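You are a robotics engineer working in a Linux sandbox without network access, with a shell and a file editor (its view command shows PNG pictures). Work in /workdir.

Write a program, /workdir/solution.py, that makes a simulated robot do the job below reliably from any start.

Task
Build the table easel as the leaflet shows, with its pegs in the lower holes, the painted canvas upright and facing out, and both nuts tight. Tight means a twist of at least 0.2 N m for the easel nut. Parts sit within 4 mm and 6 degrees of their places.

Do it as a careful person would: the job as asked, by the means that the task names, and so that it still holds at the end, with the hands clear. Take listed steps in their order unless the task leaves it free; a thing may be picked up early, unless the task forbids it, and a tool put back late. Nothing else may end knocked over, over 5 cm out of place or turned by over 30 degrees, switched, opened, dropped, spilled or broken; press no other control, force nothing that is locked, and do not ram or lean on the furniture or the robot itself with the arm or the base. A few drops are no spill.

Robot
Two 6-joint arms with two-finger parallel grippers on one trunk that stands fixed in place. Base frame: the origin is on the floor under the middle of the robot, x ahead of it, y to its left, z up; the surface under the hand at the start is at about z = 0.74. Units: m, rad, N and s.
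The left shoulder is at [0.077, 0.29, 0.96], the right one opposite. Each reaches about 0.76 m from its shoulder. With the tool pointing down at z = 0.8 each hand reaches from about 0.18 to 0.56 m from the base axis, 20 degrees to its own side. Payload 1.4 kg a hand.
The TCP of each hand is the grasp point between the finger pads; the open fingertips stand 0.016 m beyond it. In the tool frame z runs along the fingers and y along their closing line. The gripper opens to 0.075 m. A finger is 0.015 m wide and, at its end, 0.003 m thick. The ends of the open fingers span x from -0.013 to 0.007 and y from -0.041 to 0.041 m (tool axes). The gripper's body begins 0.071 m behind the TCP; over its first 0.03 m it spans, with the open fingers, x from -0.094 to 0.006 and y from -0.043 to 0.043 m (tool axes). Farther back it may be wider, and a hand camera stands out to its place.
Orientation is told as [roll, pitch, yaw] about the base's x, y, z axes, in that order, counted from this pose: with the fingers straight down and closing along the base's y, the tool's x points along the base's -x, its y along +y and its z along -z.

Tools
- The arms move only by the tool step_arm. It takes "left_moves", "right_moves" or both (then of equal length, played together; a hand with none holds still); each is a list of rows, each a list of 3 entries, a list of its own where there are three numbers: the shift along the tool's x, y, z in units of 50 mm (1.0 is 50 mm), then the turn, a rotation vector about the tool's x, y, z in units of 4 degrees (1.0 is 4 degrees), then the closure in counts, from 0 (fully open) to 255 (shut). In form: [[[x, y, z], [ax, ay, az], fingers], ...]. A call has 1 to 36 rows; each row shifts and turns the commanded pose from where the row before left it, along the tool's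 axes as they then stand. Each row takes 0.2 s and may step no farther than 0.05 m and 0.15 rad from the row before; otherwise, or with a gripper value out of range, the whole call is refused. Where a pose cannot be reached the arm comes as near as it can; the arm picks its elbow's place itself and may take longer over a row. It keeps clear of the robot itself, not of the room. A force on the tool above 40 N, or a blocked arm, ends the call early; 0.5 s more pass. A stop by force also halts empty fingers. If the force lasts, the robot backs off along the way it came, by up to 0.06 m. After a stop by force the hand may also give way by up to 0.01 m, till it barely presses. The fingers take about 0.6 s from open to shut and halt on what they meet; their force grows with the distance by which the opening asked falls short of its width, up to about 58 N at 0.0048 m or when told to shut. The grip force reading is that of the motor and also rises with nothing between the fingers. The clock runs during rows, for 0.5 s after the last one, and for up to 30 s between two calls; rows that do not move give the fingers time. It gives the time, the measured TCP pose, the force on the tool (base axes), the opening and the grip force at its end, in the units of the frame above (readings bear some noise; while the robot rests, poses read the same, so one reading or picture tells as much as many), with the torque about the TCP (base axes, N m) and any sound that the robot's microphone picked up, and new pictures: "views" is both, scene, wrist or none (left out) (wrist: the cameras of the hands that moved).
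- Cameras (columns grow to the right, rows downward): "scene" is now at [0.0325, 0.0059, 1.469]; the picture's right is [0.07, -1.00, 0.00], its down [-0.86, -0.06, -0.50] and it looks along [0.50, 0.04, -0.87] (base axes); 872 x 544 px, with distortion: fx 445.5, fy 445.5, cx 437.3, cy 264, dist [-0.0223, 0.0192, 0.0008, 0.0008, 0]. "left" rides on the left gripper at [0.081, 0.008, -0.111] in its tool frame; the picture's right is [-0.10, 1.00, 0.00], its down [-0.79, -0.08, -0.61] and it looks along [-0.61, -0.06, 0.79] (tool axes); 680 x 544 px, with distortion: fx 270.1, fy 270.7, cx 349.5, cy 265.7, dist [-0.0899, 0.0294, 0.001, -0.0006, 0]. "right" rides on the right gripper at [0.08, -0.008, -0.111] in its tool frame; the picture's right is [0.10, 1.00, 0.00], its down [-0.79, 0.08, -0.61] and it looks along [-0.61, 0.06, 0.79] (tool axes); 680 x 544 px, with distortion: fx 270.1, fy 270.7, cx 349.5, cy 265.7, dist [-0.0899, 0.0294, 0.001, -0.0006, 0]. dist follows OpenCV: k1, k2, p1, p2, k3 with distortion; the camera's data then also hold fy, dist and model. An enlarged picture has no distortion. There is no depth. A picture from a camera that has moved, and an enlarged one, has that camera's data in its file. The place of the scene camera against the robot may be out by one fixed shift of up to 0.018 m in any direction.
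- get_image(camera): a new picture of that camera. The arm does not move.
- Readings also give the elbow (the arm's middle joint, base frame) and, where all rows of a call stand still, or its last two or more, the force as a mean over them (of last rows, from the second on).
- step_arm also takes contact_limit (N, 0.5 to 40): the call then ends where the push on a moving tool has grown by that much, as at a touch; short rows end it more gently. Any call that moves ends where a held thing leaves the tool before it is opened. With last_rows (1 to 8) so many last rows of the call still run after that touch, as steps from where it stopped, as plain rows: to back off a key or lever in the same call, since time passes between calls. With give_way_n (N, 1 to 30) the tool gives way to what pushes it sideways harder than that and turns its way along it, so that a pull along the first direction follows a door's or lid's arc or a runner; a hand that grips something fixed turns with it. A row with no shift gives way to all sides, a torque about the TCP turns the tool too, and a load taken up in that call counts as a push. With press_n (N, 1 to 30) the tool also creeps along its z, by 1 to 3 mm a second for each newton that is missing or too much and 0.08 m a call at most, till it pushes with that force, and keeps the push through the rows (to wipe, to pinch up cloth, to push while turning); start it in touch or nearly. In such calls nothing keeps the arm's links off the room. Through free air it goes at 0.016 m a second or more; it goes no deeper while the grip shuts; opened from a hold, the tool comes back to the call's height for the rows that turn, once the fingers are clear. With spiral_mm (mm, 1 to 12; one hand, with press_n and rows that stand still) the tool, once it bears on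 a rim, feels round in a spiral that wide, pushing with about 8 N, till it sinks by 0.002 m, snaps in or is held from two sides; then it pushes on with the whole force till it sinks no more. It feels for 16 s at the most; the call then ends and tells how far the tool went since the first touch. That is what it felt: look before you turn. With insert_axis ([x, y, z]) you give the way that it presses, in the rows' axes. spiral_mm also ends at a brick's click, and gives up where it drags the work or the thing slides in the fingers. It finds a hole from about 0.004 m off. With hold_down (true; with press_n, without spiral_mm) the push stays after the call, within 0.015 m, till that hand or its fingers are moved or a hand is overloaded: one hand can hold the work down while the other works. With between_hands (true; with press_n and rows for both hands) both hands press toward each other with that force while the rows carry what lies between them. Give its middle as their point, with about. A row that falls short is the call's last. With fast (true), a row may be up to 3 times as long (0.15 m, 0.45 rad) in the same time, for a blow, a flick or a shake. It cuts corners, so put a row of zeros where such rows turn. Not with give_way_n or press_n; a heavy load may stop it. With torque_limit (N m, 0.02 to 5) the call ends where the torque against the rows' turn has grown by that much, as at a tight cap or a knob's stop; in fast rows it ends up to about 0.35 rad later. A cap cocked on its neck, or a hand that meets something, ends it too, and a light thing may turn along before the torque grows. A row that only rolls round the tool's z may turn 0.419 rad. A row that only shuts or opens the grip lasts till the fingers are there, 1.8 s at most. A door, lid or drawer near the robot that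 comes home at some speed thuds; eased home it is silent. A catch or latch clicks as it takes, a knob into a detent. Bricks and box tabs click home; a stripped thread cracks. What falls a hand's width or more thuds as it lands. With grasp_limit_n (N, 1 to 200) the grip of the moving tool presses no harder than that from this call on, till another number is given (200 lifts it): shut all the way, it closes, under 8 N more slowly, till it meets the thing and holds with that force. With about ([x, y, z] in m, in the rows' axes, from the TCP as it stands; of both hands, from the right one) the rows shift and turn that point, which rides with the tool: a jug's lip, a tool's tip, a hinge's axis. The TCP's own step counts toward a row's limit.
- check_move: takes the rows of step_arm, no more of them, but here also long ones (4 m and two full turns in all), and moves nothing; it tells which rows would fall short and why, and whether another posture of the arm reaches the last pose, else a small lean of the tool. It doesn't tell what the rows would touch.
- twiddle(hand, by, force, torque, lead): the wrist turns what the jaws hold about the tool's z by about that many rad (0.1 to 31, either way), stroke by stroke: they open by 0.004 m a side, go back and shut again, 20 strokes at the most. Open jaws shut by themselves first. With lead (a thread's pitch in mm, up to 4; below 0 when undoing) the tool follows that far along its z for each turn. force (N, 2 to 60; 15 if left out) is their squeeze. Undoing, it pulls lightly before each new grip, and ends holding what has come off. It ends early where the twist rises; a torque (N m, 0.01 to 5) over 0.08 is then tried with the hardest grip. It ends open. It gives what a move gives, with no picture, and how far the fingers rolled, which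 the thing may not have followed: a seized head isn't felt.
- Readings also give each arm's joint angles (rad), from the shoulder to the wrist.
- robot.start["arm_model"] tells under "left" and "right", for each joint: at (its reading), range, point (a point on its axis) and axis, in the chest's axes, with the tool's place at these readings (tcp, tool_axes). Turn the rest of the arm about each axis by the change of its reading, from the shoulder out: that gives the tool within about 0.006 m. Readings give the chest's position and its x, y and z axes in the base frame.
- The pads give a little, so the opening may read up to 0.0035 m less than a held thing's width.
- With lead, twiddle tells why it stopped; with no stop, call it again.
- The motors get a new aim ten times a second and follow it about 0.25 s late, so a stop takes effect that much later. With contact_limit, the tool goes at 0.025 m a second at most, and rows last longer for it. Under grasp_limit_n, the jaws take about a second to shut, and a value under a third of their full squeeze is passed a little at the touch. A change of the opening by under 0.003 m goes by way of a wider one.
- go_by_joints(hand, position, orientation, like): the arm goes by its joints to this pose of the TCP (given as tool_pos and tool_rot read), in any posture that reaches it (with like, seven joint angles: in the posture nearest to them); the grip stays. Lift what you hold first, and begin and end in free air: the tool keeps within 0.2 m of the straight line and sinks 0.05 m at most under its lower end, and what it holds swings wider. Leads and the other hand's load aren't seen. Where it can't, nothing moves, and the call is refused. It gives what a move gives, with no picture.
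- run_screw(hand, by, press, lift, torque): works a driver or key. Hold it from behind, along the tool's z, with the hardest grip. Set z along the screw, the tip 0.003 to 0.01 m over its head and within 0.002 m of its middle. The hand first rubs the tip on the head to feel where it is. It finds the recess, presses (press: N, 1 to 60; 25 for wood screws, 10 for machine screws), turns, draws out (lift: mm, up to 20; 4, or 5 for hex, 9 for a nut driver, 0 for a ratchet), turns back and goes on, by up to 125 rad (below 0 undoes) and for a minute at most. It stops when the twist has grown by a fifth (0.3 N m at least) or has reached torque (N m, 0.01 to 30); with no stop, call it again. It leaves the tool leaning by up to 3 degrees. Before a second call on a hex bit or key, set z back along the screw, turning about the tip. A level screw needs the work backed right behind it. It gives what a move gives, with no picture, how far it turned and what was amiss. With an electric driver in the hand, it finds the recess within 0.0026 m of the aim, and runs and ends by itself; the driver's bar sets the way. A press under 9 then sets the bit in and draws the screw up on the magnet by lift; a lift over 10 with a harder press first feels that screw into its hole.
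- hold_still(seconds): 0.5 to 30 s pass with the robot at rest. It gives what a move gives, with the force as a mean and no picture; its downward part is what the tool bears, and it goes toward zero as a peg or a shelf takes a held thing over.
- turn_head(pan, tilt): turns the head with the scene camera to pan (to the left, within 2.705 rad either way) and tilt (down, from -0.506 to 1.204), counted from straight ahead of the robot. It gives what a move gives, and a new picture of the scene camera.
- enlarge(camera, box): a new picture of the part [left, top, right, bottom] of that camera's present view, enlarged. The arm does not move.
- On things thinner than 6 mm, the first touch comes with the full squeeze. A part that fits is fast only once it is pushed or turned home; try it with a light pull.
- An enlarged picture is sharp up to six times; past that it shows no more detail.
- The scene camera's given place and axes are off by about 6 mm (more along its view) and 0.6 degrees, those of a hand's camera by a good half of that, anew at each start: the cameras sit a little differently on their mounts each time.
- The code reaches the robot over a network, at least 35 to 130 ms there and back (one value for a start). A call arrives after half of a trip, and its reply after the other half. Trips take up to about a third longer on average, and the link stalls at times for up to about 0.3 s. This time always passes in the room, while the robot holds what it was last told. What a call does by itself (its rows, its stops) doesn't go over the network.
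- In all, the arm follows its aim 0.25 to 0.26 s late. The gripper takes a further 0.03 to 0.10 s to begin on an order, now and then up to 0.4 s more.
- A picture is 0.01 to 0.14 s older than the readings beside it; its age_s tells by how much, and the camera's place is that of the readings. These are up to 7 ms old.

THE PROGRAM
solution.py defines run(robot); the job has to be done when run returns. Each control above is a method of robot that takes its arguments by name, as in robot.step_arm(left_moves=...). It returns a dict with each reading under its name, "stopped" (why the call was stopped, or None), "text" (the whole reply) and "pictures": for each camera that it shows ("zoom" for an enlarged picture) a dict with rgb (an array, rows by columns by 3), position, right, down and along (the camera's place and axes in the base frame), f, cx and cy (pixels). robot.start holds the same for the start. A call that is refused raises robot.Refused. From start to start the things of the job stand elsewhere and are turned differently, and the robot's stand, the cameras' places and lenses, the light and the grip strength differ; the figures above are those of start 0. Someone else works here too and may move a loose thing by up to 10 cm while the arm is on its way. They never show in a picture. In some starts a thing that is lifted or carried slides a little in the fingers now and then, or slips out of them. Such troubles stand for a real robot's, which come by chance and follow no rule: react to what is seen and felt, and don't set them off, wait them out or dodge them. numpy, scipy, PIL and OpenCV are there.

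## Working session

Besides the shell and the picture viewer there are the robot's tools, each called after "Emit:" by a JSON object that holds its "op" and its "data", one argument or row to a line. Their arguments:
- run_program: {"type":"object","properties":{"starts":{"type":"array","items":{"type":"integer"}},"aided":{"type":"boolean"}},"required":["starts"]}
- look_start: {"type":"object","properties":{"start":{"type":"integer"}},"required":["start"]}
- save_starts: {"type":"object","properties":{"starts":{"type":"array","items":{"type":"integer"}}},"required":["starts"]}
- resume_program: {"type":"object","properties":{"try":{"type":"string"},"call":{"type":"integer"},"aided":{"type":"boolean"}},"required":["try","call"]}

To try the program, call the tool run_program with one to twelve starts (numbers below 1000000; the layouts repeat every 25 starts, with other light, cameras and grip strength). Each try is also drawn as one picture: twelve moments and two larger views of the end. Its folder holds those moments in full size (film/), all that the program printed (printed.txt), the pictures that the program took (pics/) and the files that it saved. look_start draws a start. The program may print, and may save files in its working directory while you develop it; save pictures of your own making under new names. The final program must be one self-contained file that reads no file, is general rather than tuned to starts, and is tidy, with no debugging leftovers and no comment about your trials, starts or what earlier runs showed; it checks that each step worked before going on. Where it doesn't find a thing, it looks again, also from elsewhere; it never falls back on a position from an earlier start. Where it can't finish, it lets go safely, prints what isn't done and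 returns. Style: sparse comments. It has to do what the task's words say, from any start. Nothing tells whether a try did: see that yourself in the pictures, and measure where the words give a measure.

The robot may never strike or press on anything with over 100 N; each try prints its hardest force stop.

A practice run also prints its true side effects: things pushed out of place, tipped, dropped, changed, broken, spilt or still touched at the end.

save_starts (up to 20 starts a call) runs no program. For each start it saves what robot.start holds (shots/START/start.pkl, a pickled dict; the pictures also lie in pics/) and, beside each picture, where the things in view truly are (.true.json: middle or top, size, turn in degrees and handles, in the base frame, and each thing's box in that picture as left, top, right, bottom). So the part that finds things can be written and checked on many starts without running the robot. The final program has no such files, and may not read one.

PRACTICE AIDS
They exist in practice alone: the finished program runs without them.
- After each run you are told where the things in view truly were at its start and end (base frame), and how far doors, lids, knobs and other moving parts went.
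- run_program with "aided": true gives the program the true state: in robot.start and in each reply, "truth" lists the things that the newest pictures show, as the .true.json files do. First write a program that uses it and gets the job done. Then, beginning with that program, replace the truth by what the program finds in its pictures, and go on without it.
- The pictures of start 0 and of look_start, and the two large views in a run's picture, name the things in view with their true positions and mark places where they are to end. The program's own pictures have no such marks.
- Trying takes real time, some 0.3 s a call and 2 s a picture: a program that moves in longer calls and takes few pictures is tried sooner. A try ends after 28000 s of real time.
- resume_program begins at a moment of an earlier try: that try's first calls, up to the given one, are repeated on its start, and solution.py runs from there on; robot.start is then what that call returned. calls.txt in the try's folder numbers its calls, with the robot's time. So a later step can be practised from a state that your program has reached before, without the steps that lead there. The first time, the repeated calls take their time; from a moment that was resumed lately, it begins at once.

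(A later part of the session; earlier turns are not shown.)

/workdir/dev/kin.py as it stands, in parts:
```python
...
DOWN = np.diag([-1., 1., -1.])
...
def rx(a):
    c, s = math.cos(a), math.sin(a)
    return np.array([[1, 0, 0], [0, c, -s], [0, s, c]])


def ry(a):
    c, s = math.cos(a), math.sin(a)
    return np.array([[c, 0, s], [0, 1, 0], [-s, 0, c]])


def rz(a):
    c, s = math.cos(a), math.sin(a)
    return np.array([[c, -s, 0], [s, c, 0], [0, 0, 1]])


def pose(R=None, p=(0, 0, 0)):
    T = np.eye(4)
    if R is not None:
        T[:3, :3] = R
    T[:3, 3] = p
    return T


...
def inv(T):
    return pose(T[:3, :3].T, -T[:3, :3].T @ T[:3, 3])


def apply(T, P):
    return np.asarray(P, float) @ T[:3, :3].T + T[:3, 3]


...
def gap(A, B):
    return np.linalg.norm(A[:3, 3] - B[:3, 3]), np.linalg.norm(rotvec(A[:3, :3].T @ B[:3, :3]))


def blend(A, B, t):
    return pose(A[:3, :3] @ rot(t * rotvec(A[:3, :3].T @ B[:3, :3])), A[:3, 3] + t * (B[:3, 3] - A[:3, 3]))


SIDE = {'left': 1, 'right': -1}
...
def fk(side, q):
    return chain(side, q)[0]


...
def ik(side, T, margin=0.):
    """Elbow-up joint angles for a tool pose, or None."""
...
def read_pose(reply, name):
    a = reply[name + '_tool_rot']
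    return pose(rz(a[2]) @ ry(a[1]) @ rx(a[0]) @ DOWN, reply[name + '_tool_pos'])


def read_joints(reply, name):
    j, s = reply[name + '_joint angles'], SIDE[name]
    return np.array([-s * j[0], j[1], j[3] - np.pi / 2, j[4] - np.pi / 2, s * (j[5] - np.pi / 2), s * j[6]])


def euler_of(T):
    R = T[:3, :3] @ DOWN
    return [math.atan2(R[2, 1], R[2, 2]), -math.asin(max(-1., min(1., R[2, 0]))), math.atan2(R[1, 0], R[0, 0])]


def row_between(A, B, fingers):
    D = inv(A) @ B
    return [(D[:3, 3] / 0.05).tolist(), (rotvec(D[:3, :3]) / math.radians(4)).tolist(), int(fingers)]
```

```bash
cd /workdir; cat > /tmp/a.py <<'E'
import sys,pickle;sys.path.insert(0,'/workdir/dev')
from kin import *
np.set_printoptions(precision=1,suppress=True,linewidth=170,sign=' ',floatmode='fixed')
for s in (1,2,4):
  L=pickle.load(open(f'runs/005_start{s}/log.pkl','rb'))
  for h in SIDE:
    for k in range(4):
      W=[l for l in L if l[0]=='w%d'%k]
      E=np.array([(l[1][h]-read_joints(l[2],h))*1e3*[1,1,-1,1,1,1] for l in W])
      if s==1 and h=='left' and k==2:
        for l,e in zip(W,E):
          q=read_joints(l[2],h)
          print((l[1][h][0]-W[0][1][h][0])*1e3//1,e,(fk(SIDE[h],q)[:3,3]-l[2][h+'_tool_pos'])*1e3)
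      up=E[[2,22,25,27]].mean(0);dn=E[[13,15,17]].mean(0)
      print(s,h[0],k,'half',(up-dn)/2,'bias',(up+dn)/2*[1,1,-1,1,1,1])
E
python3 /tmp/a.py
```

```text
1 l 0 half [  4.8  12.8   8.3   4.4   5.6   6.5] bias [-1.1 -1.0 -1.5  0.4 -0.6 -0.2]
1 l 1 half [  5.6  16.3   6.3   4.1   5.3   5.6] bias [-1.0  1.5 -7.8  3.7 -0.5  1.9]
0.0 [ 4.6  0.4  2.7 -0.8  8.6  3.8] [-0.1  0.3 -0.1]
15.0 [  4.6  13.4  15.7   9.2   9.6   8.8] [ 0.4  0.0  0.1]
30.0 [  5.6  12.4  16.7  11.2   3.6   5.8] [ 0.1  0.2  0.1]
25.0 [  1.6   7.4  11.7   6.2   0.6   0.8] [-0.0  0.1 -0.1]
20.0 [ 0.6  2.4  6.7  1.2 -3.4 -4.2] [ 0.1 -0.2 -0.3]
15.0 [-4.4 -2.6  1.7 -1.8 -2.4 -3.2] [ 0.1  0.4 -0.4]
10.0 [-4.4 -5.6 -3.3 -6.8 -6.4 -8.2] [ 0.1 -0.1  0.3]
5.0 [ -5.4 -10.6  -8.3 -11.8  -2.4  -6.2] [ 0.1 -0.2  0.4]
0.0 [ -2.4 -13.6  -9.3  -5.8  -7.4 -11.2] [ 0.2 -0.4  0.1]
-5.0 [ -3.4 -16.6 -14.3 -12.8  -3.4  -9.2] [-0.2 -0.6 -0.2]
-10.0 [-1.4 -9.6 -9.3 -9.8 -6.4 -9.2] [-0.0 -0.2  0.1]
-15.0 [ -3.4  -7.6  -7.3  -5.8  -3.4 -11.2] [ 0.2 -0.0  0.4]
-20.0 [ -1.4 -10.6 -12.3 -12.8  -4.4  -9.2] [ 0.0  0.2  0.5]
-25.0 [ -4.4 -12.6  -8.3  -4.8  -6.4 -12.2] [-0.1  0.3  0.1]
-27.0 [ -2.4 -12.6 -10.3  -6.8  -4.4  -9.2] [ 0.3  0.2  0.2]
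-29.0 [ -4.4 -12.6 -11.3  -8.8   0.6  -5.2] [-0.3 -0.3 -0.4]
-31.0 [ -5.4 -14.6 -13.3 -10.8  -1.4  -7.2] [-0.1 -0.2  0.0]
-33.0 [-5.4 -8.6 -2.3 -2.8 -0.4 -6.2] [-0.5  0.2 -0.9]
-25.0 [-0.4 -0.6  3.7  3.2  6.6 -0.2] [ 0.1 -0.3  0.0]
-15.0 [  5.6   9.4  11.7   3.2   9.6   4.8] [-0.2 -0.5  0.1]
-5.0 [  3.6  12.4  12.7   8.2   6.6   5.8] [ 0.2  0.2  0.2]
5.0 [  4.6  10.4   8.7   2.2   6.6   7.8] [ 0.3  0.2  0.3]
15.0 [  4.6  11.4  13.7   9.2   5.6   8.8] [ 0.3 -0.2  0.1]
16.0 [  5.6  12.4  14.7  10.2   6.6   9.8] [ 0.3 -0.2 -0.0]
17.0 [  4.6  12.4  10.7   4.2   4.6   8.8] [ 0.4 -0.3  0.9]
18.0 [  5.6  13.4  11.7   5.2   5.6   9.8] [ 0.4 -0.3  0.9]
19.0 [  4.6  12.4  12.7   6.2   6.6  10.8] [ 0.4 -0.1  0.3]
20.0 [  5.6  13.4  13.7   7.2   0.6   8.8] [ 0.5  0.4  0.3]
1 l 2 half [  5.0  12.0  10.6   6.8   3.0   8.1] bias [ 0.3  0.7 -3.3  1.3  0.9  0.3]
1 l 3 half [  4.8  15.5   6.9   4.5   5.0   6.4] bias [ 0.3 -1.6 -4.5  3.2  0.7  0.0]
1 r 0 half [  4.8  10.3   8.4   4.2   4.2   6.3] bias [ 1.1  1.5 -3.3  1.2  1.7  0.4]
1 r 1 half [  3.8  14.0   7.9   6.8   7.2   9.0] bias [ 0.7 -3.1  0.3  1.0  0.7 -1.6]
1 r 2 half [ 4.8  8.0  7.8  5.5  4.9  7.1] bias [-1.1 -0.3 -3.1  1.7  1.0  0.3]
1 r 3 half [  4.6  13.8   4.8   4.9   5.0   8.1] bias [ -1.9   5.9 -14.4   9.3   1.0   0.2]
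2 l 0 half [ 5.4  9.4  8.0  5.0  5.7  7.0] bias [-1.2 -2.1 -0.2 -1.7  0.1  1.6]
2 l 1 half [  5.0  13.0   3.9   1.7   7.6   6.0] bias [ -1.9   7.9 -18.7  11.3  -0.3   3.6]
2 l 2 half [  4.1   8.5  11.0  10.1   7.2   6.4] bias [ 2.0 -0.8  0.0 -0.4 -0.6  0.9]
2 l 3 half [  4.0  15.9   8.5   6.2   7.0   6.7] bias [ 1.1 -0.2 -4.2  1.5  1.0  0.3]
2 r 0 half [  5.1  11.0  10.0   6.6   6.7   5.8] bias [ 0.7  0.2 -3.9  2.2  1.0  0.6]
2 r 1 half [  4.9  12.7   2.7   1.2   6.3   6.5] bias [ 0.8 -2.1 -4.2  2.1  1.9 -0.7]
2 r 2 half [  4.5   9.7  10.9   7.9   7.6   8.1] bias [-2.4 -2.6 -2.2  2.8  3.0  1.6]
2 r 3 half [  3.8  16.6  12.8   8.6   8.7   8.2] bias [ -1.6   2.8 -11.7   8.3   1.6  -0.4]
4 l 0 half [  4.9  12.5   8.7   7.6   6.5   6.9] bias [-1.7 -0.7 -2.3  0.2  1.6  0.5]
4 l 1 half [  3.9  11.7   0.9  14.8   5.8   7.0] bias [-2.1  2.6 -9.4 16.7  1.0  2.9]
4 l 2 half [  3.0  10.3  10.4   9.2   8.2   9.2] bias [-1.7 -1.0 -0.7 -2.0  2.2 -0.3]
4 l 3 half [  2.7  13.5   3.0   3.4   7.4   8.8] bias [-0.2 -4.3 -0.7  1.8  1.1  2.1]
4 r 0 half [  4.1  10.4   8.3   6.0   8.7   6.3] bias [ 2.0 -1.4 -2.9  3.3 -1.8 -0.9]
4 r 1 half [  5.3  14.0   6.1   5.5   8.2   4.8] bias [-0.1  0.9 -7.3  3.1  1.7  0.5]
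4 r 2 half [  3.6   9.1  12.2  12.2   9.7   7.2] bias [-2.6 -1.5 -0.5 -2.0  0.4  0.4]
4 r 3 half [ 4.7 11.5 -0.8  0.7  6.2  7.5] bias [ -1.1   2.7 -12.2   6.7  -0.2   0.3]
```

```bash
cd /workdir
cat > dev/explore.py <<'E'
import sys,pickle,time
from kin import *
np.set_printoptions(precision=4,suppress=True,linewidth=150)
def cam_pose(p):
    u,_,v=np.linalg.svd(np.array([p['right'],p['down'],p['along']]).T)
    return pose(u@v,p['position'])
class X:
    def __init__(s,robot):
        s.r=robot;s.cmd={};s.log=[];s.last=robot.start;s.f={'left':0,'right':0}
        s.mount={h:inv(read_pose(robot.start,h))@cam_pose(robot.start['pictures'][h]) for h in SIDE}
        s.n=0
    def rec(s,tag,r):
        s.last=r;s.n+=1
        s.log.append(dict(tag=tag,n=s.n,cmd={h:s.cmd[h].copy() for h in s.cmd},r={k:v for k,v in r.items() if k not in('pictures',)},pics={c:{k:v for k,v in p.items() if k!='rgb'} for c,p in r.get('pictures',{}).items()}))
        pickle.dump(s.log,open('log.pkl','wb'));return r
    def gbj(s,h,T,tag='gbj'):
        r=s.r.go_by_joints(hand=h,position=T[:3,3].tolist(),orientation=euler_of(T));s.cmd[h]=ik(SIDE[h],T,-1);return s.rec(tag,r)
    def go(s,h,T,tag='go',f=None,line=False,**k):
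        if f is not None:s.f[h]=f
        q=ik(SIDE[h],T);q0=s.cmd[h];T0=fk(SIDE[h],q0)
        if q is None: print('unreachable',tag);return None
        n=max(1,int(np.ceil(max(gap(T0,T)[0]/0.025,np.abs(q0-q).max()/0.1,gap(T0,T)[1]/0.1))))
        Ts=[blend(T0,T,i/n) if line else fk(SIDE[h],q0+(q-q0)*i/n) for i in range(n+1)]
        rows=[row_between(a,b,s.f[h]) for a,b in zip(Ts,Ts[1:])];s.cmd[h]=q
        for i in range(0,n,36): r=s.rec(tag,s.r.step_arm(**{h+'_moves':rows[i:i+36]},**k))
        if r['stopped']: print(tag,r['stopped'])
        return r
    def img(s,c,tag=''): return s.rec(tag,s.r.get_image(camera=c))['pictures'][c]
    def zoom(s,c,p,P,z,tag=''):
        x=apply(inv(cam_pose(p)),P);u=x[:2]/x[2];r2=u@u;u=u*(1+p['dist'][0]*r2+p['dist'][1]*r2*r2)*p['f']+(p['cx'],p['cy'])
        H,W=p['rgb'].shape[:2];w=np.array([W,H])/z/2;u=np.clip(u,w,np.array([W,H])-w)
        return s.rec(tag,s.r.enlarge(camera=c,box=[int(v) for v in np.r_[u-w,u+w]]))['pictures']['zoom']
def tool(p,yaw=0,pitch=0,roll=0): return pose(rz(math.radians(yaw))@ry(-math.radians(pitch))@rx(math.radians(roll))@DOWN,p)
E
cat > solution.py <<'E'
import sys;sys.path.insert(0,'/workdir/dev')
from explore import *
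def run(robot):
    x=X(robot)
    x.gbj('left',tool((0.15,0.55,0.95),60));x.gbj('right',tool((0.15,-0.55,0.95),-60))
    p=x.rec('head',robot.turn_head(pan=0,tilt=0.95))['pictures']['scene']
    T=dict(rail=(0.513,0.002,0.749),foot0=(0.448,-0.174,0.772),foot1=(0.68,-0.095,0.766),up=(0.38,0.325,0.76),peg=(0.344,-0.30,0.752),ledge=(0.588,0.329,0.764),canvas=(0.575,-0.243,0.79),head=(0.39,0.135,0.747),nut=(0.511,-0.437,0.747))
    for k,P in T.items(): x.zoom('scene',p,P,5 if k in('up','canvas') else 5.9,k)
    for P in [(0.46,-0.245,0.74),(0.48,0.325,0.74),(0.5,0,0.74)]: x.zoom('scene',p,P,2.6,'board')
    def look(h,k,P,yaw,pitch,dz,z,back=0.02):
        Tt=tool(np.array(P)+(0,0,dz)+rz(math.radians(yaw))@(back,0,0),yaw,pitch)
        up=Tt.copy();up[2,3]=0.92
        c=fk(SIDE[h],x.cmd[h]);c[2,3]=max(c[2,3],0.92)
        x.go(h,c,'up');x.go(h,up,'over')
        if x.go(h,Tt,k,line=True) is None: return
        w=x.img(h,k);x.zoom(h,w,P,z,k)
    look('left','uphole',(0.38,0.36,0.766),0,0,0.05,3)
    look('left','stud',(0.38,0.22,0.766),0,0,0.05,3)
    look('left','head',T['head'],70,0,0.06,1.8)
    look('left','head2',T['head'],-70,0,0.06,1.8)
    look('left','ledge',T['ledge'],60,15,0.07,1.7)
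    look('left','ledge2',T['ledge'],-20,20,0.07,2)
    look('left','rail',T['rail'],20,15,0.06,1.7,-0.02)
    x.go('left',tool((0.4,0.2,0.95)));x.go('left',tool((0.15,0.55,0.95),60))
    look('right','foot',T['foot0'],-50,0,0.09,1.8,0)
    look('right','socket',(0.432,-0.18,0.798),0,0,0.06,3.5,0.04)
    look('right','foot2',T['foot0'],100,0,0.09,1.8)
    look('right','peg',(0.344,-0.276,0.752),0,0,0.04,4)
    look('right','peg2',(0.344,-0.276,0.752),90,0,0.04,4)
    look('right','nut',T['nut'],0,15,0.04,4)
    look('right','nut2',T['nut'],0,35,0.06,4,-0.02)
    look('right','canvas',(0.575,-0.243,0.79),0,20,0.03,1.7,-0.1)
    # gripper seen by the other hand
    x.go('right',tool((0.40,-0.243,0.95)))
    x.go('right',tool((0.35,-0.10,0.92),0,0))
    x.go('left',tool((0.35,0.3,1.0),0,0))
    x.go('left',tool((0.35,0.12,1.02),-90,45))
    x.img('left','grip');w=x.img('left');x.zoom('left',w,(0.36,-0.1,1.0),1.5,'grip')
    x.go('right',tool((0.35,-0.10,0.92),90,0));x.zoom('left',w,(0.36,-0.1,1.0),1.5,'grip');x.img('scene')
E
```

```text
(no output)
```

Emit:
{"op": "run_program", "data": {
  "starts": [1]
}}

```text
start 1: the program ran to its end; ended at 117 s after 95 calls; force stops 0; side effects: none; picture: runs/006_start1/film.png
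truly, at the start (base frame, m): easel cross rail middle [0.513, 0.002, 0.749], turned 133.0 degrees; easel foot middle [0.448, -0.174, 0.772], turned -55.0 degrees; easel upright middle [0.355, 0.325, 0.76], turned 0.0 degrees; ledge peg middle [0.344, -0.276, 0.752], turned -89.0 degrees; easel foot middle [0.68, -0.095, 0.766], turned -158.0 degrees; easel upright middle [0.405, 0.325, 0.76], turned 0.0 degrees; ledge peg middle [0.345, -0.331, 0.752], turned -89.0 degrees; easel ledge middle [0.588, 0.329, 0.764], turned -23.0 degrees; painted canvas middle [0.575, -0.243, 0.81], turned -89.0 degrees; easel head rail middle [0.39, 0.135, 0.747], turned -179.0 degrees; easel nut middle [0.511, -0.437, 0.747], turned -73.0 degrees; easel nut middle [0.595, -0.115, 0.75], turned -139.0 degrees; canvas board middle [0.457, -0.245, 0.758], turned -89.0 degrees; upright board middle [0.48, 0.325, 0.747], turned -90.0 degrees
truly, at the end (base frame, m): easel cross rail middle [0.513, 0.002, 0.749], turned 133.0 degrees; easel foot middle [0.448, -0.174, 0.772], turned -55.0 degrees; easel upright middle [0.355, 0.325, 0.76], turned 0.0 degrees; ledge peg middle [0.344, -0.276, 0.752], turned -89.0 degrees; easel foot middle [0.68, -0.095, 0.766], turned -158.0 degrees; easel upright middle [0.405, 0.325, 0.76], turned 0.0 degrees; ledge peg middle [0.345, -0.331, 0.752], turned -89.0 degrees; easel ledge middle [0.588, 0.329, 0.764], turned -23.0 degrees; painted canvas middle [0.575, -0.243, 0.81], turned -89.0 degrees; easel head rail middle [0.39, 0.135, 0.747], turned -179.0 degrees; easel nut middle [0.511, -0.437, 0.747], turned -73.0 degrees; easel nut middle [0.595, -0.115, 0.75], turned -139.0 degrees; canvas board middle [0.457, -0.245, 0.758], turned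 -89.0 degrees; upright board middle [0.48, 0.325, 0.747], turned -90.0 degrees
unreachable over
unreachable ledge
unreachable over
unreachable up
unreachable over
```

```bash
cd /workdir; cat > dev/util.py <<'E'
import pickle,glob,json,os
import numpy as np,cv2
def load_log(run):
    L=pickle.load(open(f'{run}/log.pkl','rb'));out=[]
    for l in L:
        for c,p in l['pics'].items():
            f=f"{run}/pics/{l['n']:03d}_{c}.png"
            out.append(dict(p,file=f,tag=l['tag'],cam=c,r=l['r'],cmd=l['cmd']))
    return L,out
def rgb(f): return cv2.imread(f)[:,:,::-1].copy()
def sheet(ims,out,cols=3,w=520,labels=None):
    ims=[cv2.imread(i) if isinstance(i,str) else np.ascontiguousarray(i[:,:,::-1]) for i in ims]
    h=int(max(i.shape[0]*w/i.shape[1] for i in ims));rows=-(-len(ims)//cols)
    W=np.zeros((rows*h,cols*w,3),np.uint8)
    for k,i in enumerate(ims):
        i=cv2.resize(i,(w,int(i.shape[0]*w/i.shape[1])),interpolation=cv2.INTER_AREA)
        if labels: cv2.putText(i,str(labels[k]),(4,16),0,0.55,(0,255,255),2)
        W[k//cols*h:k//cols*h+i.shape[0],k%cols*w:k%cols*w+w]=i
    cv2.imwrite(out,W)
E
python3 -c "
import sys;sys.path.insert(0,'dev')
from util import *
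L,P=load_log('runs/006_start1')
print([(os.path.basename(p['file'])[:-4],p['tag']) for p in P], all(os.path.exists(p['file']) for p in P))
Z=[p for p in P if p['cam']=='zoom'][12:]
sheet([p['file'] for p in Z[:12]],'pics/s1.png',4,480,[p['tag'] for p in Z])
sheet([p['file'] for p in Z[12:]]+[P[-1]['file']],'pics/s2.png',3,600)
"
```

```text
[('003_scene', 'head'), ('004_zoom', 'rail'), ('005_zoom', 'foot0'), ('006_zoom', 'foot1'), ('007_zoom', 'up'), ('008_zoom', 'peg'), ('009_zoom', 'ledge'), ('010_zoom', 'canvas'), ('011_zoom', 'head'), ('012_zoom', 'nut'), ('013_zoom', 'board'), ('014_zoom', 'board'), ('015_zoom', 'board'), ('019_left', 'uphole'), ('020_zoom', 'uphole'), ('024_left', 'stud'), ('025_zoom', 'stud'), ('029_left', 'head'), ('030_zoom', 'head'), ('034_left', 'head2'), ('035_zoom', 'head2'), ('039_left', 'ledge2'), ('040_zoom', 'ledge2'), ('042_left', 'rail'), ('043_zoom', 'rail'), ('049_right', 'foot'), ('050_zoom', 'foot'), ('054_right', 'socket'), ('055_zoom', 'socket'), ('059_right', 'foot2'), ('060_zoom', 'foot2'), ('064_right', 'peg'), ('065_zoom', 'peg'), ('069_right', 'peg2'), ('070_zoom', 'peg2'), ('074_right', 'nut'), ('075_zoom', 'nut'), ('079_right', 'nut2'), ('080_zoom', 'nut2'), ('084_right', 'canvas'), ('085_zoom', 'canvas'), ('090_left', 'grip'), ('091_left', ''), ('092_zoom', 'grip'), ('094_zoom', 'grip'), ('095_scene', '')] False[ WARN:0@0.008] global loadsave.cpp:275 findDecoder imread_('runs/006_start1/pics/020_zoom.png'): can't open/read file: check file path/integrity
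[ WARN:0@0.008] global loadsave.cpp:275 findDecoder imread_('runs/006_start1/pics/025_zoom.png'): can't open/read file: check file path/integrity
[ WARN:0@0.008] global loadsave.cpp:275 findDecoder imread_('runs/006_start1/pics/030_zoom.png'): can't open/read file: check file path/integrity
[ WARN:0@0.008] global loadsave.cpp:275 findDecoder imread_('runs/006_start1/pics/035_zoom.png'): can't open/read file: check file path/integrity
[ WARN:0@0.008] global loadsave.cpp:275 findDecoder imread_('runs/006_start1/pics/040_zoom.png'): can't open/read file: check file path/integrity
[ WARN:0@0.008] global loadsave.cpp:275 findDecoder imread_('runs/006_start1/pics/043_zoom.png'): can't open/read file: check file path/integrity
[ WARN:0@0.008] global loadsave.cpp:275 findDecoder imread_('runs/006_start1/pics/050_zoom.png'): can't open/read file: check file path/integrity
[ WARN:0@0.008] global loadsave.cpp:275 findDecoder imread_('runs/006_start1/pics/055_zoom.png'): can't open/read file: check file path/integrity
[ WARN:0@0.008] global loadsave.cpp:275 findDecoder imread_('runs/006_start1/pics/060_zoom.png'): can't open/read file: check file path/integrity
[ WARN:0@0.008] global loadsave.cpp:275 findDecoder imread_('runs/006_start1/pics/065_zoom.png'): can't open/read file: check file path/integrity
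[ WARN:0@0.018] global loadsave.cpp:275 findDecoder imread_('runs/006_start1/pics/075_zoom.png'): can't open/read file: check file path/integrity
Traceback (most recent call last):
  File "<string>", line 7, in <module>
    sheet([p['file'] for p in Z[:12]],'pics/s1.png',4,480,[p['tag'] for p in Z])
    ~~~~~^^^^^^^^^^^^^^^^^^^^^^^^^^^^^^^^^^^^^^^^^^^^^^^^^^^^^^^^^^^^^^^^^^^^^^^
  File "/workdir/dev/util.py", line 13, in sheet
    h=int(max(i.shape[0]*w/i.shape[1] for i in ims));rows=-(-len(ims)//cols)
          ~~~^^^^^^^^^^^^^^^^^^^^^^^^^^^^^^^^^^^^^^
  File "/workdir/dev/util.py", line 13, in <genexpr>
    h=int(max(i.shape[0]*w/i.shape[1] for i in ims));rows=-(-len(ims)//cols)
              ^^^^^^^
AttributeError: 'NoneType' object has no attribute 'shape'
```

View /workdir/pics/s1.png

```text
The path /workdir/pics/s1.png does not exist. Please provide a valid path.
```

View /workdir/pics/s2.png

```text
The path /workdir/pics/s2.png does not exist. Please provide a valid path.
```

```bash
cd /workdir; python3 - <<'E'
s=open('dev/util.py').read()
s=s.replace("out=[]\n    for l in L:\n","out=[];n=0\n    for l in L:\n        n+=bool(l['pics'])\n").replace("{l['n']:03d}","{n:03d}")
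open('dev/util.py','w').write(s)
E
python3 -c "
import sys;sys.path.insert(0,'dev')
from util import *
L,P=load_log('runs/006_start1')
print(all(os.path.exists(p['file']) for p in P))
Z=[p for p in P if p['cam']=='zoom'][12:]
sheet([p['file'] for p in Z[:12]],'pics/s1.png',4,480,[p['tag'] for p in Z])
sheet([p['file'] for p in Z[12:]]+[P[-1]['file']],'pics/s2.png',3,600)
"
```

```text
False[ WARN:0@0.021] global loadsave.cpp:275 findDecoder imread_('runs/006_start1/pics/017_zoom.png'): can't open/read file: check file path/integrity
[ WARN:0@0.021] global loadsave.cpp:275 findDecoder imread_('runs/006_start1/pics/019_zoom.png'): can't open/read file: check file path/integrity
[ WARN:0@0.033] global loadsave.cpp:275 findDecoder imread_('runs/006_start1/pics/023_zoom.png'): can't open/read file: check file path/integrity
[ WARN:0@0.033] global loadsave.cpp:275 findDecoder imread_('runs/006_start1/pics/025_zoom.png'): can't open/read file: check file path/integrity
[ WARN:0@0.044] global loadsave.cpp:275 findDecoder imread_('runs/006_start1/pics/029_zoom.png'): can't open/read file: check file path/integrity
[ WARN:0@0.044] global loadsave.cpp:275 findDecoder imread_('runs/006_start1/pics/031_zoom.png'): can't open/read file: check file path/integrity
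[ WARN:0@0.054] global loadsave.cpp:275 findDecoder imread_('runs/006_start1/pics/035_zoom.png'): can't open/read file: check file path/integrity
[ WARN:0@0.054] global loadsave.cpp:275 findDecoder imread_('runs/006_start1/pics/037_zoom.png'): can't open/read file: check file path/integrity
Traceback (most recent call last):
  File "<string>", line 7, in <module>
    sheet([p['file'] for p in Z[:12]],'pics/s1.png',4,480,[p['tag'] for p in Z])
    ~~~~~^^^^^^^^^^^^^^^^^^^^^^^^^^^^^^^^^^^^^^^^^^^^^^^^^^^^^^^^^^^^^^^^^^^^^^^
  File "/workdir/dev/util.py", line 14, in sheet
    h=int(max(i.shape[0]*w/i.shape[1] for i in ims));rows=-(-len(ims)//cols)
          ~~~^^^^^^^^^^^^^^^^^^^^^^^^^^^^^^^^^^^^^^
  File "/workdir/dev/util.py", line 14, in <genexpr>
    h=int(max(i.shape[0]*w/i.shape[1] for i in ims));rows=-(-len(ims)//cols)
              ^^^^^^^
AttributeError: 'NoneType' object has no attribute 'shape'
```

View /workdir/pics/s1.png

```text
The path /workdir/pics/s1.png does not exist. Please provide a valid path.
```

View /workdir/pics/s2.png

```text
The path /workdir/pics/s2.png does not exist. Please provide a valid path.
```

```bash
cd /workdir; ls runs/006_start1/pics/*.png | xargs -n1 basename | tr '\n' ' '
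```

```text
000_left.png 000_right.png 000_scene.png 003_scene.png 004_zoom.png 005_zoom.png 006_zoom.png 007_zoom.png 008_zoom.png 009_zoom.png 010_zoom.png 011_zoom.png 012_zoom.png 013_zoom.png 014_zoom.png 015_zoom.png 020_left.png 021_zoom.png 026_left.png 027_zoom.png 032_left.png 033_zoom.png 038_left.png 039_zoom.png 044_left.png 045_zoom.png 047_left.png 048_zoom.png 057_right.png 058_zoom.png 063_right.png 064_zoom.png 069_right.png 070_zoom.png 075_right.png 076_zoom.png 081_right.png 082_zoom.png 087_right.png 088_zoom.png 093_right.png 094_zoom.png 099_right.png 100_zoom.png 107_left.png 108_left.png 109_zoom.png 111_zoom.png 112_scene.png 
```

```bash
cd /workdir; python3 - <<'E'
s=open('dev/util.py').read()
s=s.replace("out=[];n=0\n    for l in L:\n        n+=bool(l['pics'])\n","out=[];F={c:[f for f in sorted(glob.glob(f'{run}/pics/*_{c}.png')) if '/000_' not in f] for c in ('left','right','scene','zoom')}\n    for l in L:\n").replace('''f"{run}/pics/{n:03d}_{c}.png"''','F[c].pop(0)')
open('dev/util.py','w').write(s)
E
python3 -c "
import sys;sys.path.insert(0,'dev')
from util import *
L,P=load_log('runs/006_start1')
Z=[p for p in P if p['cam']=='zoom'][12:]
sheet([p['file'] for p in Z[:12]],'pics/s1.png',4,480,[p['tag'] for p in Z])
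sheet([p['file'] for p in Z[12:]]+[P[-1]['file']],'pics/s2.png',3,600)
"; sed -n 14,24p runs/006_start1/calls.txt
```

```text
14 5.3 s enlarge
15 5.3 s enlarge
16 6.1 s step_arm
17 9.3 s step_arm
18 10.9 s step_arm
19 11.0 s get_image
20 11.1 s enlarge
21 12.7 s step_arm
22 14.4 s step_arm
23 16.0 s step_arm
24 16.1 s get_image
```

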